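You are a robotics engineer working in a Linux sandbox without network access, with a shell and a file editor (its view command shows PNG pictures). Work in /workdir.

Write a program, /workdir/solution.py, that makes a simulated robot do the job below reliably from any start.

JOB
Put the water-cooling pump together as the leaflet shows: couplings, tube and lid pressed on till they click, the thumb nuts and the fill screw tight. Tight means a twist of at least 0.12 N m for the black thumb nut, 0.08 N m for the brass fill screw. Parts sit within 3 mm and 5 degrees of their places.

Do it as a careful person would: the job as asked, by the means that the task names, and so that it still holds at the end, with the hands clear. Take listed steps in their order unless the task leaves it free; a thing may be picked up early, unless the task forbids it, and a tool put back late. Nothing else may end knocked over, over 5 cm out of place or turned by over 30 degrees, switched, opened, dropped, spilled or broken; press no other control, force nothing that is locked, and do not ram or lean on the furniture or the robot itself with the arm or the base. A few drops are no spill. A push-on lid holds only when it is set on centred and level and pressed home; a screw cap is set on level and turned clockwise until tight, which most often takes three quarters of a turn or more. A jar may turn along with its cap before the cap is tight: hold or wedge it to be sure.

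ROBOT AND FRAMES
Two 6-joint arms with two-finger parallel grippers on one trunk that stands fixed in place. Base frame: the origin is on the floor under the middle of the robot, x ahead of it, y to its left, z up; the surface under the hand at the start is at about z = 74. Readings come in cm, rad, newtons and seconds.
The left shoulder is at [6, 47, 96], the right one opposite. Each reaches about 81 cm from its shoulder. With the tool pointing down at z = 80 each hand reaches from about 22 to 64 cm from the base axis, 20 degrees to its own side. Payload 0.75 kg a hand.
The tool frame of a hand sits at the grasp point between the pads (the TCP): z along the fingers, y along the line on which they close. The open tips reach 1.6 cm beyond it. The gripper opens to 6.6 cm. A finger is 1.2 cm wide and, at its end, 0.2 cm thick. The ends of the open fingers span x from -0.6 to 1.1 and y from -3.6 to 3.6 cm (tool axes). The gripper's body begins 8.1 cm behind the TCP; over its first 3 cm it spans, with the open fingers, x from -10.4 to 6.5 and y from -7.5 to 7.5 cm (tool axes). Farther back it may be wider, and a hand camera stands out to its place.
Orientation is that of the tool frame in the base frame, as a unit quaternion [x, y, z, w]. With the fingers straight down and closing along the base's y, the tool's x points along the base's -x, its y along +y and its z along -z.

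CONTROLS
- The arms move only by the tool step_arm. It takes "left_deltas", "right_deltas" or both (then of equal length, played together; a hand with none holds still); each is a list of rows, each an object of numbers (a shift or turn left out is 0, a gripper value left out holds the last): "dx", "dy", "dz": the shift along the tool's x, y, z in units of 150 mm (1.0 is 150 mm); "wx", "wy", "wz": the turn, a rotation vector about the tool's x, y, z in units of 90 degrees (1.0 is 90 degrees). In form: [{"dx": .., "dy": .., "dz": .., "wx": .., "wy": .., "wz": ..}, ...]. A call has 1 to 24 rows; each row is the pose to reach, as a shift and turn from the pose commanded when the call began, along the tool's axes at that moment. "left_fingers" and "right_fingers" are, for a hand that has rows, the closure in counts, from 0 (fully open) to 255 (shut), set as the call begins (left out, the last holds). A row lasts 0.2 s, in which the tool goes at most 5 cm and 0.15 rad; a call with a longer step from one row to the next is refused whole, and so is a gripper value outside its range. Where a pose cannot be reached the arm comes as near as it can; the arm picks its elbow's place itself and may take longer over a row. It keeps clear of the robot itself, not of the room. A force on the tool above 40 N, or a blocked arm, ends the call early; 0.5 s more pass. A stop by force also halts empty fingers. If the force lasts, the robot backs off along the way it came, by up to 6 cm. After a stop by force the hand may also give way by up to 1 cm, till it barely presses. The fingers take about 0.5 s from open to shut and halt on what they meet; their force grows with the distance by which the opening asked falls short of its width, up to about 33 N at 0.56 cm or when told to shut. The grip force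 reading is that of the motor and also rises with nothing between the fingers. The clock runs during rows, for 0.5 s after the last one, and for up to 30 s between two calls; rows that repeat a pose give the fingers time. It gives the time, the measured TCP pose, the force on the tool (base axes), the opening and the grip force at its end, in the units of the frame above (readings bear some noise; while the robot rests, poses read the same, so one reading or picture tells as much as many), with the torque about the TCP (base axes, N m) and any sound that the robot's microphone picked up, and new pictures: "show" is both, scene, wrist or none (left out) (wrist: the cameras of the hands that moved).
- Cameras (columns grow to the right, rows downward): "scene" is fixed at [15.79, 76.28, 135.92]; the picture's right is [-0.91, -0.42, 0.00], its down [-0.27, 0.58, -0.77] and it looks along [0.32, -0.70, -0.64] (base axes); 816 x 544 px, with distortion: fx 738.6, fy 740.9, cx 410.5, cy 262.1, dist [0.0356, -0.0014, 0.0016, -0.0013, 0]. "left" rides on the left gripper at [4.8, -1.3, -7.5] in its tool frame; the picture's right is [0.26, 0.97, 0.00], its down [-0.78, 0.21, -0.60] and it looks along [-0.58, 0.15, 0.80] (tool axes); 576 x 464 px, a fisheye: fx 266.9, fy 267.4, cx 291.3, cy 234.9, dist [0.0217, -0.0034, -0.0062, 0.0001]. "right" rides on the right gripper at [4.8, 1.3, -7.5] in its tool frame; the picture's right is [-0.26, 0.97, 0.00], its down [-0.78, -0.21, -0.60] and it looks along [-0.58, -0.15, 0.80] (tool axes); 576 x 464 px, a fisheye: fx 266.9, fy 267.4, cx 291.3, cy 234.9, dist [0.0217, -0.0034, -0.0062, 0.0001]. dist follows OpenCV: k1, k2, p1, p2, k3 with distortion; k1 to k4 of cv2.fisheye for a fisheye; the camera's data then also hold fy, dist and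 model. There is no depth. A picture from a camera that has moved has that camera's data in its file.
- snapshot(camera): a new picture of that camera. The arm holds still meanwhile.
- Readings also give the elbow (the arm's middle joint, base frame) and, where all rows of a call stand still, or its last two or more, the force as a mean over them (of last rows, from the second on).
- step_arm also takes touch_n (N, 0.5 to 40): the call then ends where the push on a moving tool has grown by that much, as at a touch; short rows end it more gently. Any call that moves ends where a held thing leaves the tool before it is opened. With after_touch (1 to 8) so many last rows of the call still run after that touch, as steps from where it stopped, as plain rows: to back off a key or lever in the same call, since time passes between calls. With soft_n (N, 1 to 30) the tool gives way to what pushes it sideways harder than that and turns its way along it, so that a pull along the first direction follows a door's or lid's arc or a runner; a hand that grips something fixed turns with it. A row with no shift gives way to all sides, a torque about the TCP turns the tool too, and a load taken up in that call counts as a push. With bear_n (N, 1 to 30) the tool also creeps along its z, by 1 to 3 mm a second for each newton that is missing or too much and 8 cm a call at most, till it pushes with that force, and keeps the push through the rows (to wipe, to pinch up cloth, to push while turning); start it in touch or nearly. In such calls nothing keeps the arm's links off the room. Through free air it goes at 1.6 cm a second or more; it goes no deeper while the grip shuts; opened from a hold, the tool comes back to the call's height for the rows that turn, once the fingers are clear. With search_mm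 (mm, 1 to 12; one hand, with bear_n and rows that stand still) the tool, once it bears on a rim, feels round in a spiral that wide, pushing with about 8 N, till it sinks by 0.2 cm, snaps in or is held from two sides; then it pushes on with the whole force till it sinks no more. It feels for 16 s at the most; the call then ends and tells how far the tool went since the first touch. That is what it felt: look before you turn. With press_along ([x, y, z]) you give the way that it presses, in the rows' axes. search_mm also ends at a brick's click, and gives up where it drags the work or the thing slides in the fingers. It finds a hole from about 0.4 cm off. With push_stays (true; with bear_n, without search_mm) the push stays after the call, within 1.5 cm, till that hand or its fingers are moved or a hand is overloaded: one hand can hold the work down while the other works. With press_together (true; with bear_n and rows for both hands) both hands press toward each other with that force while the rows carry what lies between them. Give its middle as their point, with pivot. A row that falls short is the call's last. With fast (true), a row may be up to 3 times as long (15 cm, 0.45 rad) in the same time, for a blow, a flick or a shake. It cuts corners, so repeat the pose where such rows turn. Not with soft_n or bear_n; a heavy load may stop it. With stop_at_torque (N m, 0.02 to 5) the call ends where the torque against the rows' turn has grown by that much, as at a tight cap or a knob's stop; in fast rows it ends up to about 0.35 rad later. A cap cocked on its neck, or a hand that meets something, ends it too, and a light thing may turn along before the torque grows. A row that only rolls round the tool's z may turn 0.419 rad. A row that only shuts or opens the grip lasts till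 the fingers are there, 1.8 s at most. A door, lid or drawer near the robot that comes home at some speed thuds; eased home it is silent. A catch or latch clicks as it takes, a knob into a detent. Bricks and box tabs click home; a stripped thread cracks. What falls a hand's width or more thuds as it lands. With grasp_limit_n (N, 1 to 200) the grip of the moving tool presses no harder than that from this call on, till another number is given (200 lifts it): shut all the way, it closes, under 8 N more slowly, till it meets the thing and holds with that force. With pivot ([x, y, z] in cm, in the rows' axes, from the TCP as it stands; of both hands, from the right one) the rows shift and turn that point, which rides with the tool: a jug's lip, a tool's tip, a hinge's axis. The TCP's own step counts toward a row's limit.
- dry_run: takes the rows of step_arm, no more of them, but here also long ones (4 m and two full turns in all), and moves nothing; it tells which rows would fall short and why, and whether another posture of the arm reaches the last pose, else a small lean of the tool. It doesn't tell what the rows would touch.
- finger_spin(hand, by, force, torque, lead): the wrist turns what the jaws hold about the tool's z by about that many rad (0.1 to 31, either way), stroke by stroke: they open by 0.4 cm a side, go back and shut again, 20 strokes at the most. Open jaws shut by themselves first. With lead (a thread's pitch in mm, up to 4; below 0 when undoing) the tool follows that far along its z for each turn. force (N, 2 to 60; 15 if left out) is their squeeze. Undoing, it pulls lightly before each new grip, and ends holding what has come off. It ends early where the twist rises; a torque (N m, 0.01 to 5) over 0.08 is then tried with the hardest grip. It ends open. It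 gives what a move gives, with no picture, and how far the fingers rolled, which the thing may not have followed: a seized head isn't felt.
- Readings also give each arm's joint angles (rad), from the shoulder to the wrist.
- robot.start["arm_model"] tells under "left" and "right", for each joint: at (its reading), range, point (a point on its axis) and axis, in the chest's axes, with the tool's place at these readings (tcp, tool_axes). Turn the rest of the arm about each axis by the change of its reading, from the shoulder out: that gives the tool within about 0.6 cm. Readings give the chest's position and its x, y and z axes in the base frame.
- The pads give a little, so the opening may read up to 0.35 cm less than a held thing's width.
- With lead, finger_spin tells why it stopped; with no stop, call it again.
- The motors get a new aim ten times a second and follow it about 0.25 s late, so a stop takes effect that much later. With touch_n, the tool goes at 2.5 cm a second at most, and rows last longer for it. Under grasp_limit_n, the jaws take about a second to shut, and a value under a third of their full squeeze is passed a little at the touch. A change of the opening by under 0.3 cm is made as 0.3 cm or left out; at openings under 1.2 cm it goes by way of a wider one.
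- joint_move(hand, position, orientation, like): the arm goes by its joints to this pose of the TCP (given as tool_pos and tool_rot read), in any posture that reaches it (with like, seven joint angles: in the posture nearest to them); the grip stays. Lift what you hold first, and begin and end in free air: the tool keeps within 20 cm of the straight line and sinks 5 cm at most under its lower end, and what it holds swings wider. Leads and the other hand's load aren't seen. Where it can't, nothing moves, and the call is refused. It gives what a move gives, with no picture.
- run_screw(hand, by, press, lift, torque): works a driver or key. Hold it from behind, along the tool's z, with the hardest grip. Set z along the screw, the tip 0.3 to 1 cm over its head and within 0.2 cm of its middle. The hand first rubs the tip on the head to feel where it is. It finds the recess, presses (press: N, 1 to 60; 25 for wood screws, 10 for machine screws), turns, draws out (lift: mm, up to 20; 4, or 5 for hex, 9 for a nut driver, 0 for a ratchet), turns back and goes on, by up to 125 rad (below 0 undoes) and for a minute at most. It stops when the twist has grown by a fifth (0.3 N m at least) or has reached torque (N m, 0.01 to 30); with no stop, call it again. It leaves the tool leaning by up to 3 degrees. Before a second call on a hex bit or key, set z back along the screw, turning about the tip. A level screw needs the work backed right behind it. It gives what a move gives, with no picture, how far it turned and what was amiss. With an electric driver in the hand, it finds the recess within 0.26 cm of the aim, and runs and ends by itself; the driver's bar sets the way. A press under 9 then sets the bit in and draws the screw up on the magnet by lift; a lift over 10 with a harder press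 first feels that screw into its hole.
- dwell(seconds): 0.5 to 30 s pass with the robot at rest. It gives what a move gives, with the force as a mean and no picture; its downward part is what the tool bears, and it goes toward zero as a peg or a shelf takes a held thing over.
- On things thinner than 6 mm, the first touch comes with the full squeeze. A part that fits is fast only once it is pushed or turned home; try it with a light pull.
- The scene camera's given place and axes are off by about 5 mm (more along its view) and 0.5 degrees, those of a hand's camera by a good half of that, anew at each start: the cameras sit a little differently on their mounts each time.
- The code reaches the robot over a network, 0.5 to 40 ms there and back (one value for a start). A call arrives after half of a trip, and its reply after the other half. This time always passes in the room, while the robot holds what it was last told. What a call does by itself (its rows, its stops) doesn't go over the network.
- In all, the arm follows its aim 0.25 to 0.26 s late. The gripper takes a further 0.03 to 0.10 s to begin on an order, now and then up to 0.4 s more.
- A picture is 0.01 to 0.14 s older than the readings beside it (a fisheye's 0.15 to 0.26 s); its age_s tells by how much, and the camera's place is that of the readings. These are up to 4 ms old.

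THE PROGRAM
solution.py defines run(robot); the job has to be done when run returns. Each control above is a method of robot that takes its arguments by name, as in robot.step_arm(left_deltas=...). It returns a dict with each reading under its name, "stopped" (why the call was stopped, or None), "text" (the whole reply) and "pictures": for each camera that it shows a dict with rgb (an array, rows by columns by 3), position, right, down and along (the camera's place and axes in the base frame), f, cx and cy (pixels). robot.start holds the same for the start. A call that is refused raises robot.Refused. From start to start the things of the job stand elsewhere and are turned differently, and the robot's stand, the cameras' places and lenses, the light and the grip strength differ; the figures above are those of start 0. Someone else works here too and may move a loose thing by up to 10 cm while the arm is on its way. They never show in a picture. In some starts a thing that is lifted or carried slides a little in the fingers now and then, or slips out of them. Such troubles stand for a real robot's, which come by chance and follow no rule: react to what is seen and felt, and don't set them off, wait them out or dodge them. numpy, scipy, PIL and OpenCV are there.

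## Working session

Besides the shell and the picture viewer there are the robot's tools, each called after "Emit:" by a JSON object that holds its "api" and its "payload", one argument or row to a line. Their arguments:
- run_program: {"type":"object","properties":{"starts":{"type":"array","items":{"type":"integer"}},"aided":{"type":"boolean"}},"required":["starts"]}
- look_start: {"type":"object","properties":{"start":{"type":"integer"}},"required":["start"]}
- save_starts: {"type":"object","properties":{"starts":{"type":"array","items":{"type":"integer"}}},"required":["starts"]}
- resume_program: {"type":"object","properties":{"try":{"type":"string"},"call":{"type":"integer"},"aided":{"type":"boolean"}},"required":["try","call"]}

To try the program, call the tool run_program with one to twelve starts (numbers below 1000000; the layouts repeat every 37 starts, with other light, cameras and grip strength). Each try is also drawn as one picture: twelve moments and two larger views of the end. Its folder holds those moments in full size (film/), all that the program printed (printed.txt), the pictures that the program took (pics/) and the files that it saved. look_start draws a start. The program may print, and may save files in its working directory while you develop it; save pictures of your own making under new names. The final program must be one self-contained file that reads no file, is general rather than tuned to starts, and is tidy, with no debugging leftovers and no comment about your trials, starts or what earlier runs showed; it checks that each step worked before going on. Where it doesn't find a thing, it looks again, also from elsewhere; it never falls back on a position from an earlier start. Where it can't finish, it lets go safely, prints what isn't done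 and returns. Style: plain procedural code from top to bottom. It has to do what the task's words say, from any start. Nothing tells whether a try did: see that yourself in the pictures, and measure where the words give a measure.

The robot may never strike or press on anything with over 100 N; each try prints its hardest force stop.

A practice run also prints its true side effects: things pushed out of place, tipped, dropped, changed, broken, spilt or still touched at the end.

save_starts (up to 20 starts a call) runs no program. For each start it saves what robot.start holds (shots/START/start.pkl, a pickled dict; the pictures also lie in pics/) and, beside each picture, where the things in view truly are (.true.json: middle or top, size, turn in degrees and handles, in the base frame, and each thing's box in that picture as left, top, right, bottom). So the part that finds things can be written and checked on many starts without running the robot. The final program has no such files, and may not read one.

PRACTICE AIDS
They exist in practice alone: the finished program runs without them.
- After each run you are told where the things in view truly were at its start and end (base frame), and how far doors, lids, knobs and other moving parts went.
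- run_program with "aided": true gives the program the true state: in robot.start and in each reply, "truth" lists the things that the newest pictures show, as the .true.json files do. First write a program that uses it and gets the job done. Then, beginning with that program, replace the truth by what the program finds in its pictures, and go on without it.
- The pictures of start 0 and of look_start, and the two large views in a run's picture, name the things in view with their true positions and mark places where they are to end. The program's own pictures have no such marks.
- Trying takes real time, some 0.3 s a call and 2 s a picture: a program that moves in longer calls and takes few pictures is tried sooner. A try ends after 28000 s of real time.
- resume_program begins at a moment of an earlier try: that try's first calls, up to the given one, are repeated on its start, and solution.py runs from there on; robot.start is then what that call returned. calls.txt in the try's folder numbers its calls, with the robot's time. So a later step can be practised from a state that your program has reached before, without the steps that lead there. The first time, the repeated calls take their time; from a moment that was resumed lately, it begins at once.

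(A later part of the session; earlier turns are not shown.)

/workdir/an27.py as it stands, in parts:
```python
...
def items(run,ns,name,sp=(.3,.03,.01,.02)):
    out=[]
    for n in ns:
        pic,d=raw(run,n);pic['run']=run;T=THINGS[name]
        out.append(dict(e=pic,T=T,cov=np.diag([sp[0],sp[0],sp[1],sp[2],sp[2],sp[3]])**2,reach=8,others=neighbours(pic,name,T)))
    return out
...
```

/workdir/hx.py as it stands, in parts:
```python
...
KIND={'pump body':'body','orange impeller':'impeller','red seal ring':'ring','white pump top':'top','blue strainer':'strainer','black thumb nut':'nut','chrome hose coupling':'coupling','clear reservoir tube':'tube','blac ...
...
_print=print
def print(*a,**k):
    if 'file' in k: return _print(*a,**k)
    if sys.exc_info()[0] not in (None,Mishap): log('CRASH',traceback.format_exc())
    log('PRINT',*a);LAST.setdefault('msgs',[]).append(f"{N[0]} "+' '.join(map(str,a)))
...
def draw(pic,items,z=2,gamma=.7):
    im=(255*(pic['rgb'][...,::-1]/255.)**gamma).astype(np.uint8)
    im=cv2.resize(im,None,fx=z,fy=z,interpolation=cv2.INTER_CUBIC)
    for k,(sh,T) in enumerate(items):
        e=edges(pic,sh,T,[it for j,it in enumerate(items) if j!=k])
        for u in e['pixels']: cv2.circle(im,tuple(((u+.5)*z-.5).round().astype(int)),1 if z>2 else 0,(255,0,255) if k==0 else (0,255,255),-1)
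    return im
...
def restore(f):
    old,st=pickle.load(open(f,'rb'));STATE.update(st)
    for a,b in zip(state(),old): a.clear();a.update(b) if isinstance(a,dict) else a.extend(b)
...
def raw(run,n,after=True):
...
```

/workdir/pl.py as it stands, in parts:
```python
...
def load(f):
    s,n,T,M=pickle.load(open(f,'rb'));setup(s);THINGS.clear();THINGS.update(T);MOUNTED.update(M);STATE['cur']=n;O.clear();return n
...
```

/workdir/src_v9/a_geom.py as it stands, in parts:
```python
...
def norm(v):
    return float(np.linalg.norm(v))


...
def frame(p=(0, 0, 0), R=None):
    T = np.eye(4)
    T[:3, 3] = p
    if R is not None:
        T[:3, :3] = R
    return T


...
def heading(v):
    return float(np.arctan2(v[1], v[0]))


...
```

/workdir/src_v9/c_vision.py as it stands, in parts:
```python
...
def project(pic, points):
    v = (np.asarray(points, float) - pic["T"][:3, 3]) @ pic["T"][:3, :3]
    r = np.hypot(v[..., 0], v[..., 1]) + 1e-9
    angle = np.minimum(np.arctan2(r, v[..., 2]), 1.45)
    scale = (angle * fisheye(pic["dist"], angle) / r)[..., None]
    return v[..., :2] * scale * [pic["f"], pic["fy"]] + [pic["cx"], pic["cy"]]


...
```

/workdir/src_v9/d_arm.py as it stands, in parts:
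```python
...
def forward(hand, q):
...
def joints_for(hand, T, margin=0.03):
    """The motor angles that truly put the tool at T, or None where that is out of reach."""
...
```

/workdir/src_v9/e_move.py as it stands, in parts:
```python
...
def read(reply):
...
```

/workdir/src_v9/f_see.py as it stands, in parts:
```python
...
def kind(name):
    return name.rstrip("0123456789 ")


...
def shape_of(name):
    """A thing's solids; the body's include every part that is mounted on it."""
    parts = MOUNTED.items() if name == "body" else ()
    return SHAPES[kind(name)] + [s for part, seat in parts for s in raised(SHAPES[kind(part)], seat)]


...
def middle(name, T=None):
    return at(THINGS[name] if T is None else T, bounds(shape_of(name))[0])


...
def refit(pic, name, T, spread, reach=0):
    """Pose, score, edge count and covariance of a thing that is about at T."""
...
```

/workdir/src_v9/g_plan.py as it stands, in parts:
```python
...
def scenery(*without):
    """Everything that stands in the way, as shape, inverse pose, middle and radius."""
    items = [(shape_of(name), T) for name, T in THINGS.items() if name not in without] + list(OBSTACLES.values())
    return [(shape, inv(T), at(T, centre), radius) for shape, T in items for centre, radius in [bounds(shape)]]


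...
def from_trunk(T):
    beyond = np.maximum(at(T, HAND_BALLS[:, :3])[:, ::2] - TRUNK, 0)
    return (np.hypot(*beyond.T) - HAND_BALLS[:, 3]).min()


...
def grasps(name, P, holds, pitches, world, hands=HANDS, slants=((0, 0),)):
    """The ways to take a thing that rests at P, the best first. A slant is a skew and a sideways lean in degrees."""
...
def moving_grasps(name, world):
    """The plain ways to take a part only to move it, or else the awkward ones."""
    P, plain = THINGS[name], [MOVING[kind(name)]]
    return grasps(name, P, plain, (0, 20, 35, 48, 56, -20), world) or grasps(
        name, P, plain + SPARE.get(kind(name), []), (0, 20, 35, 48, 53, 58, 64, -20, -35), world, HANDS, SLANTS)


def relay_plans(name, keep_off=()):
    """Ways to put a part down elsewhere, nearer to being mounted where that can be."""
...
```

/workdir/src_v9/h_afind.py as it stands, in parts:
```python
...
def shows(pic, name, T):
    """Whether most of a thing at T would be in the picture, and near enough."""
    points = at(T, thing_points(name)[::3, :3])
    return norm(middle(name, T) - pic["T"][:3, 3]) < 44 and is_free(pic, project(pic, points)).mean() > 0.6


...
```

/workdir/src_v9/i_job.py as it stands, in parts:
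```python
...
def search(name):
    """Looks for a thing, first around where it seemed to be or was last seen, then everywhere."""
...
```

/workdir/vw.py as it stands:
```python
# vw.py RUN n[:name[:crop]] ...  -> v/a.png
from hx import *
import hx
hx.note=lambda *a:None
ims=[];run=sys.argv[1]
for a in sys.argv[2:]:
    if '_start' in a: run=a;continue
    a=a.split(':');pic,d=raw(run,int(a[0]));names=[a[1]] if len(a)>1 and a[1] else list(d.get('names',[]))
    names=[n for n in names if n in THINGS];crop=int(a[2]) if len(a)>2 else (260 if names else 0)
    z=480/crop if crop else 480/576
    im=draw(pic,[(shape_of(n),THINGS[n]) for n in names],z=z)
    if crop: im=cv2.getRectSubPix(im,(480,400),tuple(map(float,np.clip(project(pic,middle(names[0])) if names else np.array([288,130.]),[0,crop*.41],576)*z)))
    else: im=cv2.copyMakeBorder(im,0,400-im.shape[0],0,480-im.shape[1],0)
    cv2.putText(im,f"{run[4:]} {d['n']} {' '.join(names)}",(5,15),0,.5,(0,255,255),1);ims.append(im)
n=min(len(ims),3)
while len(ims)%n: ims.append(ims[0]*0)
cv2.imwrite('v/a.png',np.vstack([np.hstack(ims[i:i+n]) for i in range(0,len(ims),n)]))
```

View /workdir/runs/054_start169/film.png

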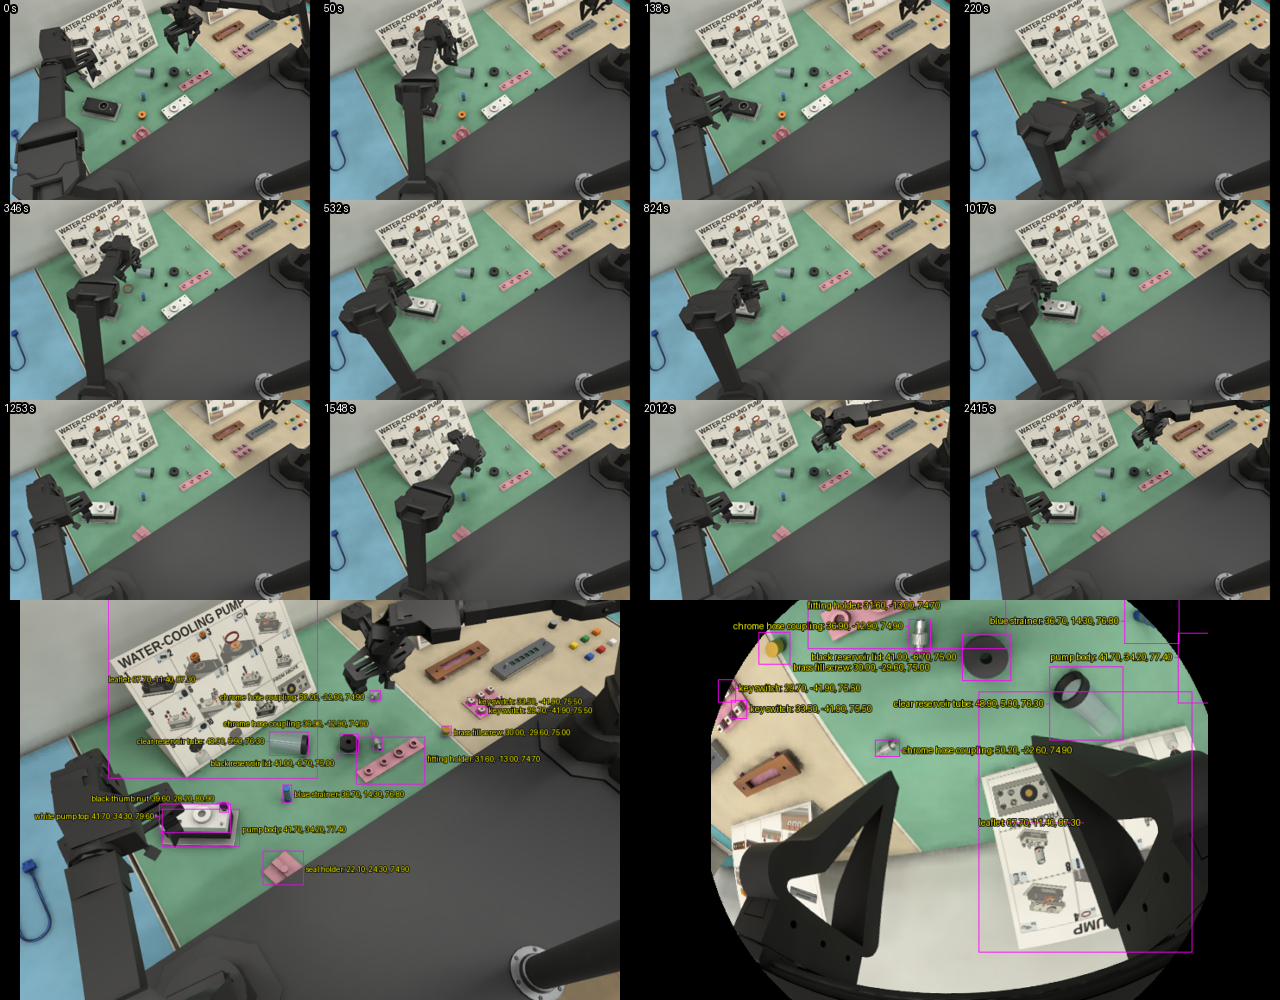

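```bash
cd /workdir && sed -n 648,658p runs/054_start169/calls.txt | cut -c1-200; cat > t28.py <<'E'
from hx import *
import hx
P=lambda *a:hx._print(*a,flush=True)
hx.note=lambda *a:None
restore(glob.glob('runs/054_start169/ck/648_*')[0])
name='nut 4'
P({h:ARM[h]['zero'] for h in HANDS})
def line(g):
    h=g['hand'];q=joints_for(h,g['tool']);R=forward(h,q)
    P(h,g['pitch'],round(heading(-g['tool'][:3,0])/DEG),round(g['cost'],2),g['tool'][:3,3],'read',R[:3,3],'trunk %.2f'%from_trunk(R),q)
for g in itertools.islice(relay_plans(name),12): line(g)
P('grasps')
for g in moving_grasps(name,scenery())[:30]: line(g)
P('awk')
for g in sorted(grasps(name,THINGS[name],[MOVING['nut']],(-35,-48,-56,35,48,56,64),scenery()),key=lambda g:-from_trunk(forward(g['hand'],joints_for(g['hand'],g['tool']))))[:15]: line(g)
E
python t28.py; python vw.py 054_start169 663:: 667:: 671:: 675:: 679:: 682::
```

```text
648 1151.2 s step_arm
649 1151.3 s dry_run
650 1151.4 s dry_run
651 1151.4 s dry_run
652 1151.5 s dry_run
653 1151.6 s dry_run
654 1151.7 s dry_run
655 1151.8 s dry_run
656 1151.8 s dry_run
657 1151.9 s dry_run
658 1154.0 s step_arm
{'left': array([ 0.  ,  0.  , -0.  , -0.01, -0.02,  0.04]), 'right': array([-0.05, -0.01,  0.  ,  0.11,  0.02, -0.05])}
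right 48 180 5.81 [19.76 -9.2  75.93] read [ 18.89 -10.08  74.64] trunk 0.17 [ 0.98  0.87  1.51  0.53  1.38 -2.5 ]
right 48 180 5.81 [19.76 -9.2  75.93] read [ 18.89 -10.08  74.64] trunk 0.17 [ 0.98  0.87  1.51  0.53  1.38 -2.5 ]
right 48 180 5.81 [19.76 -9.2  75.93] read [ 18.89 -10.08  74.64] trunk 0.17 [ 0.98  0.87  1.51  0.53  1.38 -2.5 ]
right 48 180 5.81 [19.76 -9.2  75.93] read [ 18.89 -10.08  74.64] trunk 0.17 [ 0.98  0.87  1.51  0.53  1.38 -2.5 ]
right 48 180 5.81 [19.76 -9.2  75.93] read [ 18.89 -10.08  74.64] trunk 0.17 [ 0.98  0.87  1.51  0.53  1.38 -2.5 ]
right 48 180 5.81 [19.76 -9.2  75.93] read [ 18.89 -10.08  74.64] trunk 0.17 [ 0.98  0.87  1.51  0.53  1.38 -2.5 ]
right 48 180 5.81 [19.76 -9.2  75.93] read [ 18.89 -10.08  74.64] trunk 0.17 [ 0.98  0.87  1.51  0.53  1.38 -2.5 ]
right 48 180 5.81 [19.76 -9.2  75.93] read [ 18.89 -10.08  74.64] trunk 0.17 [ 0.98  0.87  1.51  0.53  1.38 -2.5 ]
right 48 180 5.81 [19.76 -9.2  75.93] read [ 18.89 -10.08  74.64] trunk 0.17 [ 0.98  0.87  1.51  0.53  1.38 -2.5 ]
grasps
right 48 180 5.81 [19.76 -9.2  75.93] read [ 18.89 -10.08  74.64] trunk 0.17 [ 0.98  0.87  1.51  0.53  1.38 -2.5 ]
awk
right -35 0 6.09 [20.08 -9.2  75.64] read [19.45 -9.81 74.6 ] trunk 0.46 [1.03 0.76 1.62 0.42 1.17 0.71]
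right 48 180 5.81 [19.76 -9.2  75.93] read [ 18.89 -10.08  74.64] trunk 0.17 [ 0.98  0.87  1.51  0.53  1.38 -2.5 ]Traceback (most recent call last):
  File "/workdir/vw.py", line 9, in <module>
    names=[n for n in names if n in THINGS];crop=int(a[2]) if len(a)>2 else (260 if names else 0)
                                                 ~~~^^^^^^
ValueError: invalid literal for int() with base 10: ''
```

View /workdir/v/a.png

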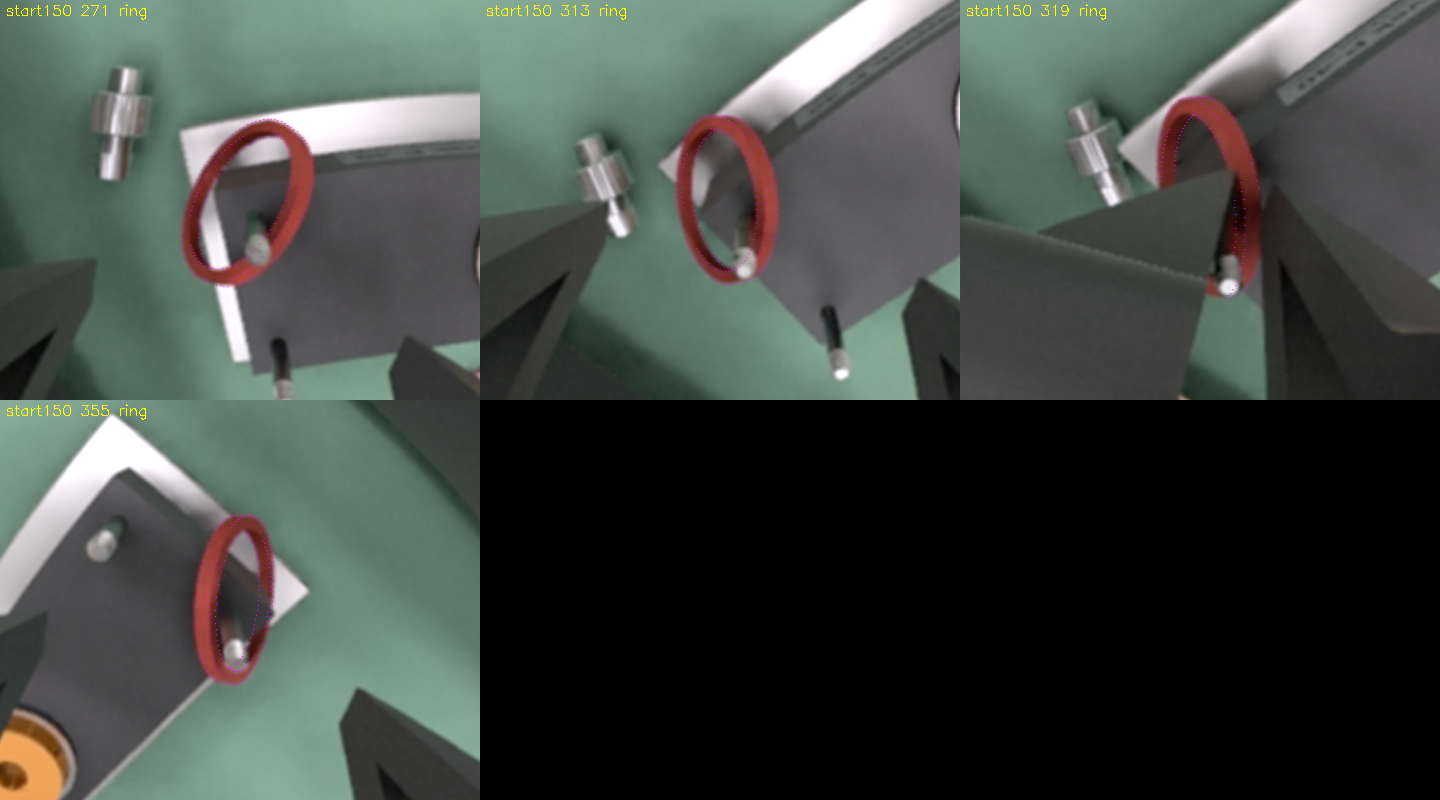

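```bash
cd /workdir && cat > t29.py <<'E'
from hx import *
import hx
P=lambda *a:hx._print(*a,flush=True)
hx.note=lambda *a:None
run='054_start169';raw(run,10);ims=[]
T=frame((19.19,-9.3,74))
for d in LAST['looks']:
    if d['n']<45 or 659<d['n']<715:
        pic,d=raw(run,d['n'])
        if shows(pic,'nut 4',T):
            U,s,c,_=refit(pic,'nut 4',T,(0.25,0.08,0.005,0.1),4);P(d['n'],d['hand'],round(s,2),c,pic['T'][:3,3])
            im=draw(pic,[(shape_of('nut'),U)],z=4);im=cv2.getRectSubPix(im,(300,300),tuple(map(float,project(pic,middle('nut',T))*4)))
            cv2.putText(im,f"{d['n']} {s:.2f}",(5,15),0,.5,(0,255,255),1);ims.append(im)
while len(ims)%4: ims.append(ims[0]*0)
cv2.imwrite('v/a.png',np.vstack([np.hstack(ims[i:i+4]) for i in range(0,len(ims),4)]))
E
python t29.py
```

```text
25 right 0.26 33 [ 24.79 -16.18  97.68]
44 right 0.1 23 [49.   -7.17 97.8 ]
664 left 0.41 39 [16.34 -1.77 94.06]
666 left 0.98 40 [25.   -3.73 94.1 ]
669 left 0.04 39 [11.06 -9.55 94.14]
675 right 0.95 33 [ 25.3  -16.33  97.65]
677 right 0.8 23 [48.61 -6.91 97.66]
680 right 0.83 12 [ 38.25 -37.04  97.84]
```

View /workdir/v/a.png

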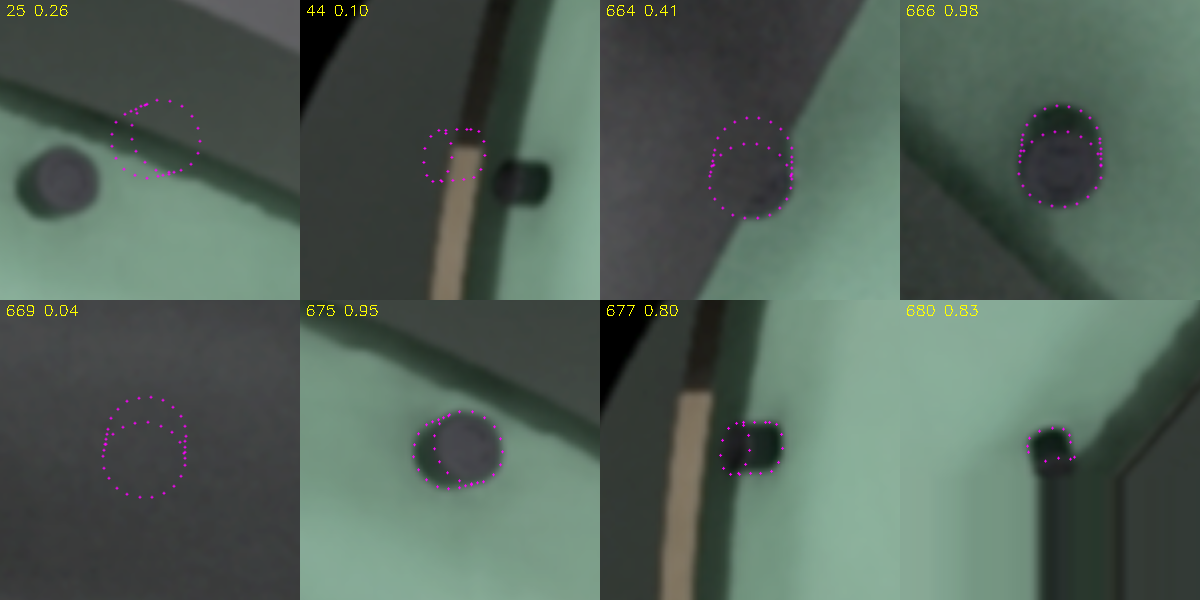

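```bash
cd /workdir && f(){ awk -v a=$2 -v b=$3 '$1>=a && $1<=b' runs/054_start$1/log.txt | grep -v " seen \| pump 0\| flipped" | cut -c1-190; echo; }; f 171 1015 1064 | grep -v " push \| grip "; f 184 985 1075 | grep -v " grip " | awk '!/ push /|| (++k%4==0)'
```

```text
1016 clicked coupling 2 [ 0.01 -0.03  0.78] False TRUE [-0.09  0.09  0.28] tilt 6 yaw 244 ERR [ 0.15  0.03 -0.5 ] right
1021 lined coupling 2 [-0.41  0.32  2.21] TRUE [-0.47  0.42  1.78] tilt 1 yaw 244 ERR [ 0.09  0.04 -0.44] right
1025 rival 0.58 0.6 [ 0.18  0.07 -0.61 -0.    0.01  0.  ]
1025 lined coupling 2 [ 0.05 -0.07  1.29] TRUE [-0.09  0.09  0.68] tilt 4 yaw 244 ERR [ 0.2   0.03 -0.62] right
1026 sunk coupling 2 [ 0.05 -0.01  1.05] 
1036 clicked coupling 2 [ 0.07 -0.04  0.85] False TRUE [0.01 0.09 0.28] tilt 4 yaw 243 ERR [ 0.11  0.06 -0.58] right
1041 lined coupling 2 [ 0.08 -0.06  0.91] TRUE [ 0.   -0.01  0.38] tilt 3 yaw 244 ERR [ 0.07 -0.02 -0.54] right
1045 rival 0.58 0.56 [ 0.09  0.05 -0.41 -0.    0.02  0.  ]
1045 lined coupling 2 [ 0.06 -0.06  0.92] TRUE [-0.09  0.09  0.38] tilt 4 yaw 244 ERR [ 0.2   0.02 -0.55] right
1049 rival 0.45 0.77 [ 0.07 -0.09  0.36  0.02  0.16 -0.01]
1056 down coupling 2 [ 0.14  0.13  0.    0.   -0.    0.  ]
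1063 check coupling 2 0.73 107 [-0.02  0.05  0.03 -0.   -0.    0.01]
1063 PRINT coupling 2: the coupling 2 has slid in the fingers

 992 down coupling 2 [ 0.06 -0.01  0.06  0.    0.    0.  ]
 999 check coupling 2 0.66 145 [-0.06  0.06 -0.01 -0.   -0.   -0.  ]
1000 bring coupling 2 left [51.35 42.05 77.99]
1004 check coupling 2 0.72 79 [ 0.04  0.01 -0.02  0.    0.    0.18]
1011 collar 2.17 [-2.7  0.3 16.3] 1.08
1012 took coupling 2 0.94 1.0
1023 lined coupling 2 [-0.06 -0.11  0.91] TRUE [-0.03 -0.19  0.88] tilt 1 yaw -79 ERR [ 0.04 -0.07 -0.03] left
1027 lined coupling 2 [ 0.03 -0.05  1.32] TRUE [ 0.09 -0.1   1.28] tilt 1 yaw -79 ERR [ 0.01 -0.08 -0.04] left
1028 sunk coupling 2 [0.02 0.05 0.76] 
1032   push 5.5 [ 0.05 -0.04 -0.57] [ 0.9  0.2 13.1]
1036   push 11.5 [ 0.07 -0.02 -0.42] [ 0.6 -0.1 17.4]
1039   > ['heard: snap']
1041 clicked coupling 2 [0.01 0.05 0.01] True TRUE [ 0.    0.01 -0.02] tilt 1 yaw -79 ERR [ 0.04 -0.02 -0.03] left
1043 released coupling 2 [ 0.  0. -0.] 
1044 ===== strainer t 1713.1 cpu 76.09
1045 bring strainer left [46.6   5.87 79.45]
1049 check strainer 0.77 75 [-0.09  0.07  0.05  0.    0.01 -0.09]
1054 took strainer 1.36 1.55
1065 rival 0.69 0.75 [ 0.1  -0.01 -0.24  0.   -0.01  0.  ]
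1065 lined strainer [0.05 0.04 1.49] TRUE [-0.02 -0.01  1.5 ] tilt 0 yaw -29 ERR [-0.07  0.07  0.01] left
1066 sunk strainer [0.1  0.12 0.02] 
1068 released strainer [0. 0. 0.] 
1073 left strainer [-0.18 -0.01  0.11] 0.92 0.85 [-0.02  0.04  1.  ] TRUE [0.09 0.07 0.  ] tilt 0 yaw -29 ERR [ 0.26 -0.12 -0.11] left
1073 ===== tube t 1754.1 cpu 77.28
1074 relay tube left [33.51  5.54 76.56] -34 0 [31. 10. 74.]
```

```bash
cd /workdir && f(){ awk -v a=$2 -v b=$3 '$1>=a && $1<=b' runs/054_start$1/log.txt | grep -v " seen \| pump 0\| flipped" | cut -c1-190; echo; }; f 162 672 760; f 170 222 275
```

```text
 675 grip nut 4 0.8 [-0.04 -0.03  0.01 -0.    0.    0.01] 1.48
 675 lined nut 4 [ 0.14 -0.05  1.05] TRUE [ 0.02 -0.06  0.96] tilt 1 yaw 312 ERR [-0.12  0.02 -0.08] right
 677 rival 0.64 0.65 [ 0.02 -0.01 -0.12 -0.   -0.    0.  ]
 677 grip nut 4 0.64 [-0.03 -0.02  0.02 -0.    0.    0.01] 1.48
 677 lined nut 4 [ 0.07 -0.03  0.99] TRUE [-0.12 -0.07  1.06] tilt 0 yaw 312 ERR [-0.19  0.04  0.07] right
 681 rival 0.69 1.0 [ 0.04 -0.02 -0.04  0.    0.16  0.  ]
 681 grip nut 4 1.0 [ 0.03 -0.02  0.02  0.    0.16  0.01] 1.48
 686 grip nut 4 0.92 [ 0.02 -0.03  0.05  0.    0.16  0.01] 1.48
 688 down nut 4 [ 0.12  0.32  0.12  0.    0.   -0.  ]
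 695 check nut 4 0.98 61 [0.   0.04 0.01 0.   0.   0.  ]
 695 PRINT nut 4: the nut 4 has slid in the fingers
 697 ===== nut 4 t 1198.7 cpu 66.19
 698 bring nut 4 right [25.28  6.43 76.01]
 702 check nut 4 0.91 60 [ 0.11 -0.03  0.03 -0.   -0.    0.  ]
 706 took nut 4 1.48 1.55
 708 grip nut 4 0.89 [ 0.05 -0.01 -0.12  0.   -0.   -0.  ] 1.48
 713 grip nut 4 0.81 [ 0.05 -0.02 -0.12 -0.    0.   -0.  ] 1.48
 717 grip nut 4 0.82 [ 0.05 -0.02 -0.12 -0.    0.   -0.  ] 1.48
 717 lined nut 4 [-0.03 -0.12  1.  ] TRUE [-0.05 -0.13  0.86] tilt 0 yaw 82 ERR [-0.02  0.01 -0.14] right
 721 grip nut 4 0.78 [ 0.05 -0.01 -0.12 -0.    0.   -0.  ] 1.48
 721 lined nut 4 [-0.01 -0.03  1.23] TRUE [-0.06  0.01  1.16] tilt 0 yaw 82 ERR [-0.05 -0.04 -0.07] right
 722 sunk nut 4 [-0.24 -0.06  0.8 ] 
 724 pulled [-0.1  -0.09  0.07] [-2.4 -3.  -1.1]
 725 threaded nut 4 [-0.6  -0.23  0.93] True 
 727 released nut 4 [ 0. -0.  0.] 
 747 PRINT nut 4: the nut 4 is not on its thread
 749 ===== nut 4 t 1278.4 cpu 68.05

 222 took nut 1 1.48 1.55
 224 grip nut 1 0.86 [ 0.06 -0.03 -0.05 -0.    0.02 -0.09] 1.48
 229 grip nut 1 0.97 [ 0.08 -0.01 -0.12  0.   -0.01 -0.09] 1.48
 232 grip nut 1 0.96 [ 0.08 -0.01 -0.13  0.   -0.01 -0.09] 1.48
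 232 lined nut 1 [ 0.01 -0.01  0.96] TRUE [-0.04 -0.11  0.76] tilt 1 yaw -71 ERR [-0.1  -0.03 -0.2 ] right
 233 sunk nut 1 [-0.02 -0.14  0.73] 
 235 pulled [-0.07 -0.13  0.16] [-2.4 -5.4 -2.1]
 236 threaded nut 1 [ 0.04 -0.27  0.86] True 
 238 released nut 1 [ 0. -0. -0.] 
 257 PRINT nut 1: the nut 1 is not on its thread
 259 ===== nut 1 t 492.2 cpu 54.22
 270 relay nut 1 left [23.39 -0.91 75.93] 0 -30 [35.66 13.78 74.78]
```

```bash
cd /workdir && cat > t30.py <<'E'
import re,glob,numpy as np
rows=[]
for f in sorted(glob.glob('runs/05[0134]_*/log.txt')+glob.glob('runs/04[89]_*/log.txt')):
    L=open(f).read().split('\n')
    for i,l in enumerate(L):
        m=re.match(r'\s*(\d+) threaded (nut \d|screw) \[(.*?)\] (True|False)',l)
        if m:
            p=re.search(r'pulled \[(.*?)\] \[(.*?)\]',L[i-1]);s=next(x for x in L[i::-1] if ' sunk ' in x)
            nxt=next(x for x in L[i:] if '=====' in x or 'PRINT' in x)
            bad='not on its thread' in nxt or 'not get tight' in nxt
            v=lambda t:np.array(t.split(),float)
            rows.append((f[5:17],m[1],m[2],m[4],bad,v(re.search(r'\[(.*?)\]',s)[1]),v(m[3]),v(p[1]),v(p[2])))
np.set_printoptions(precision=2,suppress=True)
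for k in('nut','screw'):
    R=[r for r in rows if r[2].startswith(k)];G=[r for r in R if r[3]=='True' and not r[4]]
    print(k,len(R),len(G))
    for name,fn in dict(sunk=lambda r:r[5][2],z=lambda r:r[6][2],xy=lambda r:np.hypot(*r[6][:2]),dz=lambda r:r[7][2],f=lambda r:r[8][2],crit=lambda r:r[7][2]+.04*r[8][2]).items(): print(' ',name,np.percentile([fn(r) for r in G],[0,5,50,95,98,100]))
    for r in R:
        if not(r[3]=='True' and not r[4]): print('  ',*r)
    for r in sorted(G,key=lambda r:-r[6][2])[:5]: print('   hi',*r)
E
python t30.py
```

```text
nut 158 145
  sunk [0.2  0.41 0.52 0.73 0.76 0.81]
  z [0.12 0.35 0.46 0.6  0.64 0.73]
  xy [0.02 0.05 0.2  0.7  0.87 1.04]
  dz [-0.03 -0.01  0.03  0.15  0.17  0.21]
  f [-9.2 -7.9 -5.1 -2.4 -1.4 -0.4]
  crit [-0.33 -0.28 -0.17 -0.    0.01  0.12]
   048_start13/ 549 nut 3 False False [-0.03 -0.16  0.61] [-0.08 -0.18  0.63] [ 0.02 -0.09  0.34] [ 6.5 -3.1 -1.6]
   048_start18/ 697 nut 4 False False [-0.04 -0.12  0.47] [-0.06 -0.05  0.6 ] [0.12 0.22 0.52] [ 4.1  7.9 -1.8]
   049_start8/l 381 nut 2 True True [ 0.02 -0.21  0.75] [ 0.07 -0.36  0.74] [-0.01 -0.05  0.23] [-0.7  0.  -1.4]
   051_start154 820 nut 4 False False [0.08 0.19 0.61] [0.03 0.46 0.62] [ 0.1  -0.04  0.42] [ 1.9 -1.2 -1.8]
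   051_start155 210 nut 1 False False [-0.16 -0.18  0.8 ] [-0.56  0.01  0.89] [ 0.11 -0.01  0.19] [ 4.6 -3.8 -1.3]
   051_start159 831 nut 4 False False [-0.13  0.21  0.74] [-0.15  0.08  0.54] [ 0.04 -0.02  0.34] [11.6 -9.5 -0.7]
   051_start182 423 nut 2 False False [-0.06 -0.01  0.42] [-0.18 -0.12  0.41] [-0.06  0.05  0.45] [-0.8  1.3 -1.2]
   054_start162 725 nut 4 True True [-0.24 -0.06  0.8 ] [-0.6  -0.23  0.93] [-0.1  -0.09  0.07] [-2.4 -3.  -1.1]
   054_start165 720 nut 4 False False [0.12 0.11 0.7 ] [-0.08  0.05  0.49] [0.02 0.12 0.4 ] [ 1.1  3.3 -1.5]
   054_start170 236 nut 1 True True [-0.02 -0.14  0.73] [ 0.04 -0.27  0.86] [-0.07 -0.13  0.16] [-2.4 -5.4 -2.1]
   054_start171 435 nut 2 False False [-0.11  0.02  0.66] [-0.14 -0.04  0.6 ] [ 0.04 -0.05  0.19] [ 4.  -6.5 -1.9]
   054_start176 654 nut 4 False False [-0.09  0.08  0.55] [-0.18 -0.06  0.49] [-0.11 -0.02  0.2 ] [-1.1 -0.6 -2.9]
   054_start183 646 nut 4 False False [-0.17  0.4   0.88] [-0.06  0.11  0.79] [-0.04 -0.06  0.31] [ 5.8 -4.9 -1.5]
   hi 049_start8/l 680 nut 2 True False [ 0.   -0.11  0.75] [-0.07 -0.04  0.73] [-0.03 -0.    0.18] [ 3.8  5.9 -1.4]
   hi 048_start19/ 626 nut 4 True False [0.01 0.04 0.73] [-0.   -0.04  0.66] [-0.07 -0.06  0.1 ] [ -6.  -11.1  -4.7]
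   hi 049_start1/l 290 nut 2 True False [-0.08 -0.    0.73] [-0.04 -0.24  0.66] [-0.05  0.02  0.05] [ 1.6 -1.3 -4.2]
   hi 048_start19/ 350 nut 2 True False [0.01 0.   0.7 ] [ 0.14 -0.31  0.64] [-0.14 -0.08  0.02] [ 0.   1.1 -4.5]
   hi 049_start16/ 598 nut 3 True False [ 0.26 -0.03  0.7 ] [ 0.03 -0.12  0.63] [ 0.01 -0.1   0.02] [ 6.6 10.3 -2.4]
screw 65 39
  sunk [0.77 0.78 0.86 0.99 1.08 1.1 ]
  z [0.67 0.7  0.77 0.9  0.97 1.02]
  xy [0.02 0.03 0.15 0.6  0.68 0.8 ]
  dz [-0.01  0.    0.04  0.14  0.17  0.22]
  f [-9.6  -8.13 -5.6  -1.98 -1.75 -1.6 ]
  crit [-0.3  -0.28 -0.17 -0.02  0.06  0.08]
   050_start26/ 879 screw False False [-0.09  0.09  0.87] [-0.1   0.13  0.74] [-0.02 -0.08  0.4 ] [-0.8 -2.6 -3.1]
   050_start26/ 893 screw False False [-0.17  0.09  0.83] [-0.04  0.12  0.77] [-0.03 -0.04  0.39] [ 1.9  3.  -0.6]
   050_start28/ 869 screw False False [ 0.11 -0.09  0.45] [-0.02 -0.11  0.57] [ 0.06 -0.1   0.51] [ 3.4 -2.4  0.2]
   050_start28/ 883 screw False False [0.03 0.03 0.22] [-0.11 -0.13  0.35] [ 0.13 -0.12  0.5 ] [11.2 -6.   0.1]
   050_start28/ 897 screw False False [0.07 0.11 0.76] [0.04 0.07 0.85] [ 0.14 -0.06  0.47] [ 8.2 -5.2 -0.5]
   050_start28/ 923 screw False False [ 0.   -0.16  0.35] [ 0.02 -0.13  0.64] [ 0.16 -0.05  0.62] [10.8 -6.4  1.2]
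   050_start28/ 937 screw False False [ 0.2  -0.15  0.53] [ 0.02 -0.07  0.71] [ 0.1  -0.02  0.54] [-2.5  1.3 -1.3]
   050_start28/ 959 screw False False [-0.12 -0.14  0.6 ] [-0.2  -0.02  0.73] [-0.03 -0.03  0.48] [ 3.2 -1.3 -0.5]
   050_start28/ 985 screw False False [0.05 0.3  0.44] [-0.15  0.22  0.57] [0.12 0.01 0.47] [ 9.7 -6.   0.2]
   050_start28/ 1001 screw False False [ 0.02 -0.33  0.49] [-0.12 -0.33  0.7 ] [ 0.09 -0.08  0.47] [ 6.  -4.4 -0.7]
   050_start28/ 1041 screw False False [0.09 0.02 0.39] [-0.01 -0.04  0.4 ] [ 0.08 -0.    0.45] [ 3.  -1.1  0. ]
   050_start28/ 1055 screw False False [ 0.04 -0.18  0.54] [-0.11 -0.33  0.83] [ 0.16 -0.06  0.5 ] [ 3.4 -2.7 -1.7]
   050_start28/ 1073 screw False False [-0.03  0.03  0.45] [-0.13 -0.11  0.45] [-0.07  0.02  0.62] [-3.7  3.2 -2.3]
   050_start28/ 1099 screw False False [ 0.01 -0.22  0.25] [-0.16  0.04  0.57] [ 0.19 -0.05  0.63] [ 2.9  0.  -1.6]
   050_start28/ 1112 screw False False [ 0.13 -0.07  0.31] [ 0.08 -0.26  0.41] [ 0.05 -0.02  0.58] [ 8.6 -5.3  0.3]
   050_start28/ 1134 screw False False [-0.07 -0.06  0.5 ] [-0.22 -0.11  0.68] [ 0.11 -0.18  0.48] [10.6 -6.9  0.5]
   050_start28/ 1148 screw False False [-0.06  0.33  0.59] [-0.12  0.19  0.74] [-0.06  0.    0.39] [ 4.9 -3.  -0.9]
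   050_start28/ 1169 screw False False [-0.02 -0.3   0.66] [-0.14 -0.19  0.92] [ 0.01 -0.07  0.41] [ 2.9 -2.  -1.4]
   050_start28/ 1208 screw False False [-0.03 -0.04  0.39] [-0.1  -0.08  0.44] [ 0.01 -0.04  0.48] [ 7.4 -4.4 -0.9]
   050_start28/ 1222 screw False False [ 0.06 -0.18  0.53] [-0.05 -0.15  0.6 ] [ 0.22 -0.12  0.61] [ 9.4 -6.8  0.6]
   050_start28/ 1239 screw False False [-0.02  0.25  0.55] [-0.07 -0.04  0.42] [ 0.07 -0.06  0.54] [ 3.6 -2.2 -1. ]
   050_start28/ 1259 screw False False [ 0.03 -0.2   0.26] [-0.04 -0.17  0.45] [ 0.03 -0.07  0.48] [ 6.8 -4.4  0.3]
   050_start28/ 1273 screw False False [ 0.17 -0.19  0.52] [ 0.03 -0.07  0.69] [ 0.13 -0.06  0.53] [ 0.3 -0.8 -0.4]
   050_start28/ 1299 screw False False [-0.16 -0.12  0.45] [-0.36 -0.01  0.64] [ 0.04 -0.03  0.4 ] [ 5.5 -3.7 -1.8]
   050_start28/ 1325 screw False False [0.05 0.08 0.53] [-0.14  0.2   0.61] [ 0.17 -0.04  0.49] [ 2.  -1.1 -0.4]
   050_start28/ 1350 screw False False [ 0.06 -0.37  0.6 ] [-0.04 -0.31  0.83] [ 0.14 -0.13  0.45] [ 9.9 -5.6  0.2]
   hi 051_start179 1084 screw True False [ 0.07 -0.2   1.07] [-0.07 -0.19  1.02] [-0.29 -0.06  0.14] [-0.1 -2.7 -2.1]
   hi 050_start22/ 751 screw True False [-0.1  -0.18  0.98] [-0.    0.03  0.96] [-0.09 -0.17  0.22] [-4.5 -7.7 -6.3]
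   hi 048_start13/ 1290 screw True False [-0.03 -0.15  0.96] [-0.19 -0.02  0.89] [-0.42  0.06  0.04] [-4.1  2.8 -7.6]
   hi 049_start27/ 1102 screw True False [0.03 0.1  0.96] [-0.05 -0.22  0.88] [-0.31 -0.11  0.01] [ 0.1  2.8 -2.7]
   hi 051_start180 1160 screw True False [-0.01  0.05  1.1 ] [-0.02  0.06  0.86] [-0.01  0.03  0.02] [-5.3 11.7 -3.9]
```

```bash
cd /workdir && f(){ awk -v a=$2 -v b=$3 '$1>=a && $1<=b' runs/054_start$1/log.txt | grep -v " seen \| pump 0\| flipped" | cut -c1-170; echo; }; f 171 960 1016 | awk '!/ push /|| (++k%3==0)' | tail -32; f 184 880 963 | awk '!/ push /|| (++k%3==0)' | tail -42
```

```text
 961 check coupling 2 0.65 79 [-0.11 -0.2   0.05 -0.    0.   -0.11]
 967 collar 2.2 [ 2.   0.5 12. ] 1.01
 968 took coupling 2 0.97 1.0
 970 grip coupling 2 0.62 [-0.2  -0.02 -0.33  0.    0.    0.11] 0.97
 975 grip coupling 2 0.82 [-0.17  0.02 -0.25 -0.   -0.01  0.11] 0.97
 979 grip coupling 2 0.75 [-0.06 -0.01 -0.32  0.01  0.01  0.11] 0.97
 979 lined coupling 2 [ 0.08 -0.05  1.14] TRUE [0.01 0.09 0.68] tilt 3 yaw 244 ERR [ 0.15  0.05 -0.46] right
 983 grip coupling 2 0.73 [-0.06 -0.01 -0.32  0.01  0.01  0.11] 0.97
 983 lined coupling 2 [ 0.09 -0.07  1.15] TRUE [0.01 0.09 0.68] tilt 2 yaw 244 ERR [ 0.15  0.06 -0.47] right
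 985 grip coupling 2 0.74 [-0.06 -0.01 -0.32  0.    0.01  0.11] 0.97
 985 lined coupling 2 [ 0.08 -0.06  1.15] TRUE [0.01 0.09 0.68] tilt 2 yaw 244 ERR [ 0.15  0.07 -0.47] right
 989 grip coupling 2 0.69 [-0.04 -0.01 -0.32  0.01  0.02  0.11] 0.97
 989 lined coupling 2 [ 0.07 -0.05  1.12] TRUE [0.01 0.09 0.68] tilt 3 yaw 244 ERR [ 0.13  0.07 -0.44] right
 990 sunk coupling 2 [-0.04  0.07  0.99] 
 993   push 4.0 [-0.08 -0.06 -0.97] [ 0.5 -0.2 10. ]
 996   push 8.5 [-0.08 -0.07 -0.83] [-0.9 -3.9 13.9]
1000 clicked coupling 2 [-0.04  0.04  0.78] False TRUE [-0.09  0.09  0.28] tilt 5 yaw 243 ERR [ 0.07  0.02 -0.5 ] right
1005 grip coupling 2 0.65 [ 0.04 -0.01 -0.35  0.01  0.04  0.11] 0.97
1005 lined coupling 2 [ 0.04 -0.04  0.94] TRUE [-0.09  0.09  0.48] tilt 4 yaw 244 ERR [ 0.18  0.02 -0.46] right
1006 sunk coupling 2 [ 0.07 -0.11  0.8 ] 
1007   push 1.0 [ 0.01  0.03 -0.79] [-0.8 -0.6  3.8]
1010   push 5.5 [-0.06  0.04 -0.76] [-3.4 -4.2  3.6]
1013   push 10.0 [-0.06  0.04 -0.76] [-2.4 -2.1  8.6]
1016 clicked coupling 2 [ 0.01 -0.03  0.78] False TRUE [-0.09  0.09  0.28] tilt 6 yaw 244 ERR [ 0.15  0.03 -0.5 ] right

 880 took coupling 2 0.98 1.0
 882 grip coupling 2 0.69 [ 0.03 -0.02 -0.23  0.   -0.02 -0.  ] 0.94
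 887 grip coupling 2 0.66 [ 0.05 -0.01 -0.26  0.   -0.01 -0.  ] 0.94
 891 grip coupling 2 0.66 [ 0.2  -0.04 -0.3   0.01  0.02 -0.  ] 0.94
 891 lined coupling 2 [0.06 0.12 1.23] TRUE [-0.01 -0.09  0.68] tilt 4 yaw -175 ERR [ 0.21 -0.07 -0.55] left
 895 grip coupling 2 0.67 [ 0.37 -0.05 -0.38  0.    0.05 -0.  ] 0.94
 895 lined coupling 2 [0.03 0.1  1.17] TRUE [-0.11 -0.07  0.48] tilt 5 yaw -174 ERR [ 0.21  0.01 -0.69] left
 899 grip coupling 2 0.64 [ 0.41 -0.04 -0.4   0.    0.06 -0.  ] 0.94
 899 lined coupling 2 [0.03 0.11 1.17] TRUE [-0.11 -0.07  0.48] tilt 5 yaw -174 ERR [ 0.2  0.  -0.7] left
 901 grip coupling 2 0.65 [ 0.45 -0.04 -0.43  0.    0.06 -0.  ] 0.94
 901 lined coupling 2 [0.03 0.09 1.19] TRUE [-0.11 -0.07  0.48] tilt 6 yaw -174 ERR [ 0.18  0.   -0.72] left
 902 sunk coupling 2 [-0.21 -0.21  1.06] 
 905   push 4.0 [-0.35 -0.06 -1.  ] [-4.1  0.5 10.2]
 908   push 8.5 [-0.34 -0.12 -0.93] [ 6.1 -3.8 13.2]
 912 clicked coupling 2 [-0.19 -0.13  0.94] False TRUE [-0.24 -0.25  0.18] tilt 12 yaw -176 ERR [ 0.09 -0.02 -0.77] left
 917 rival 0.58 0.78 [-0.42  0.1   1.12 -0.    0.01  0.  ]
 917 grip coupling 2 0.78 [-0.48  0.1   0.82 -0.    0.01 -0.  ] 0.94
 917 lined coupling 2 [-0.63 -0.91 -0.17] TRUE [-0.13 -0.17  0.28] tilt 9 yaw -174 ERR [-0.86  0.08  0.51] left
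 921 rival 0.45 0.58 [-0.31  0.06  0.54 -0.   -0.02 -0.01]
 921 grip coupling 2 0.45 [-0.47  0.11  0.83 -0.   -0.   -0.  ] 0.94
 921 lined coupling 2 [ 0.02 -0.24  1.27] TRUE [0.35 0.26 1.78] tilt 4 yaw -174 ERR [-0.59  0.05  0.52] left
 925 rival 0.45 0.51 [ 0.29  0.   -0.14  0.    0.01 -0.  ]
 925 grip coupling 2 0.45 [-0.45  0.11  0.82 -0.    0.   -0.  ] 0.94
 925 lined coupling 2 [ 0.05 -0.02  1.04] TRUE [0.36 0.36 1.58] tilt 5 yaw -174 ERR [-0.49  0.    0.54] left
 926 sunk coupling 2 [ 0.01 -0.09  0.85] 
 927   push 1.0 [ 0.06 -0.06 -0.66] [0.1 0.2 2.9]
 930   push 5.5 [-0.05  0.01 -0.13] [-2.9  1.4 10.2]
 933   push 10.0 [-0.05  0.01 -0.13] [ 6.6 -1.9 15.6]
 936   push 14.5 [-0.05  0.02 -0.09] [ 4.6 -1.6 18.3]
 939   push 19.0 [0.12 0.05 0.26] [ 2.2 -0.4 20.9]
 942   push 23.5 [0.12 0.07 0.29] [ 6.  -1.3 31.8]
 945 clicked coupling 2 [ 0.04 -0.05 -0.25] False TRUE [0.36 0.36 0.68] tilt 4 yaw -174 ERR [-0.51  0.01  0.94] left
 950 rival 0.42 0.59 [-0.46  0.07  0.43 -0.   -0.01 -0.01]
 950 grip coupling 2 0.59 [-0.94  0.17  1.25 -0.01 -0.   -0.01] 0.94
 955 grip coupling 2 0.75 [-0.93  0.19  1.25 -0.01 -0.   -0.01] 0.94
 957 down coupling 2 [-0.01 -0.11 -0.06 -0.   -0.    0.  ]
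 963 check coupling 2 0.05 84 [-0.32  0.03 -0.    0.    0.   -0.  ]
 963 PRINT coupling 2: the coupling 2 is not where it was
```

```bash
cd /workdir && cat > t31.py <<'E'
from hx import *
import hx
P=lambda *a:hx._print(*a,flush=True)
hx.note=lambda *a:None
run,a,b=sys.argv[1],int(sys.argv[2]),int(sys.argv[3]);raw(run,a)
L,M=pickle.load(open(f'runs/{run}/logs.pkl','rb'));ev=[]
for n,h,q,f,w,held in M:
    if a<=n<=b: ev.append((n,'move',forward(h,q+ARM[h]['zero'])[:3,3],f,w))
for d in L:
    if a<=d['n']<=b and d['held']:
        T=d['tool'];C=[t for t in d['truth'] if KIND.get(t['name'])==kind(d['held'])]
        if C:
            t=min(C,key=lambda t:norm(np.array(t['centre'])-T[:3,3]));ev.append((d['n'],'   true in hand',at(inv(T),t['centre'][:2]+[np.mean(t['foot_top_z'])]),t['tilt'],t['foot_top_z']))
for e in sorted(ev,key=lambda e:e[0]): P(*e)
E
python t31.py 054_start171 964 983; echo; python t31.py 054_start184 877 895; echo;  python t31.py 054_start184 1010 1028
```

```text
964 move [ 51.31 -19.58  78.35] [ 1.7  0.8 -0.4] 3.04
965 move [ 51.37 -19.57  78.14] [ 4.4  3.  -2. ] 3.04
966 move [ 51.35 -19.6   78.12] [ 4.9  3.8 -0.8] 1.01
967 move [ 51.32 -19.64  77.8 ] [ 2.   0.5 12. ] 1.01
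968 move [ 51.32 -19.64  77.8 ] [ 0.7  0.6 10.8] 0.97
969 move [ 51.27 -19.73  80.64] [-4.6 -2.6 -2.4] 0.97
970    true in hand [0.57 0.36 1.99] 0 [76.9, 80.4]
972 move [ 51.22 -19.78  87.97] [ 4.7  2.  -1.3] 0.97
973 move [ 31.61 -10.08  88.05] [-0.9 -1.  -1.7] 0.97
974 move [ 31.81 -10.13  86.28] [ 0.2  0.2 -1.2] 0.97
975    true in hand [0.44 0.45 2.32] 0 [82.2, 85.7]
976 move [31.71 -9.8  84.44] [0.2 0.9 0. ] 0.97
977 move [ 31.7  -10.07  84.28] [-0.2  0.4 -0.2] 0.97
978 move [31.66 -9.97 84.2 ] [ 1.9  2.4 -1.5] 0.97
979    true in hand [0.49 0.45 2.3 ] 3 [80.1, 83.7]
980 move [ 31.61 -10.03  84.2 ] [-0.2  0.7 -2.1] 0.97
981 move [ 31.62 -10.04  84.2 ] [-0.1  0.1 -1.7] 0.97
982 move [ 31.61 -10.03  84.21] [-4.7 -5.3 -3. ] 0.97
983    true in hand [0.45 0.44 2.3 ] 2 [80.1, 83.7]

877 move [35.21 21.89 78.17] [-2.7  3.5 -1.1] 3.01
878 move [35.25 21.78 78.22] [-3.2  1.4  0.8] 1.01
879 move [35.31 21.76 77.84] [-2.1  1.8 12.1] 1.01
880 move [35.3  21.77 77.84] [-2.7  2.5 11.9] 0.98
881 move [35.58 21.54 80.89] [ 5.2 -3.7 -1.4] 0.94
882    true in hand [ 0.48 -0.22  2.54] 1 [76.6, 80.1]
884 move [35.58 21.57 88.16] [ 1.5 -0.9 -0.9] 0.94
885 move [48.69 27.04 87.99] [-2.7  0.6 -1.9] 0.94
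886 move [48.82 27.13 86.05] [-0.4 -0.3 -0.7] 0.94
887    true in hand [ 0.42 -0.41  2.51] 1 [81.8, 85.3]
888 move [48.77 27.23 84.45] [ 1.  -1.1  0.3] 0.94
889 move [48.71 27.27 84.48] [-9.2  4.6  0.2] 0.94
890 move [48.82 27.21 84.39] [-2.8  1.8 -0.5] 0.94
891    true in hand [ 0.5  -0.32  2.5 ] 4 [80.1, 83.7]
892 move [48.75 27.22 84.3 ] [ 2.7 -1.9  1.8] 0.94
893 move [48.76 27.22 84.3 ] [-3.9  1.   1.4] 0.94
894 move [48.89 27.16 84.28] [0.7 0.3 0.4] 0.94
895    true in hand [ 0.63 -0.42  2.51] 5 [79.9, 83.6]

1010 move [51.48 42.09 77.9 ] [ 2.9  0.2 -0.8] 1.05
1011 move [51.51 42.1  77.77] [-2.7  0.3 16.3] 1.08
1012 move [51.51 42.09 77.76] [-2.7  1.3 16.1] 0.94
1013 move [51.57 42.08 80.62] [-0.9  0.6 -1. ] 0.94
1014    true in hand [ 0.68 -0.28  2.01] 0 [76.8, 80.4]
1016 move [51.58 42.04 88.11] [ 1.2 -0.8 -2. ] 0.94
1017 move [48.67 27.46 88.22] [ 0.8 -0.7 -0.1] 0.94
1018 move [48.74 27.23 86.18] [-0.3  0.3 -0.4] 0.94
1019    true in hand [ 0.6  -0.3   2.07] 1 [82.3, 85.9]
1020 move [48.53 27.35 84.24] [-3.9  2.  -2.4] 0.94
1021 move [48.79 27.28 84.29] [ 1.9 -1.  -0.1] 0.94
1022 move [48.84 27.24 84.1 ] [ 8.4 -4.9 -1.9] 0.94
1023    true in hand [ 0.61 -0.29  2.04] 1 [80.3, 83.8]
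1024 move [48.88 27.45 84.35] [ 6.3 -2.9 -1.6] 0.94
1025 move [48.73 27.36 84.32] [ 4.9 -2.8 -2.3] 0.94
1026 move [48.76 27.31 84.53] [ 1.4  0.1 -0.8] 0.94
1027    true in hand [ 0.62 -0.3   2.07] 1 [80.7, 84.2]
1028 move [48.64 27.3  83.98] [-6.6  4.3 -1.4] 0.94
```

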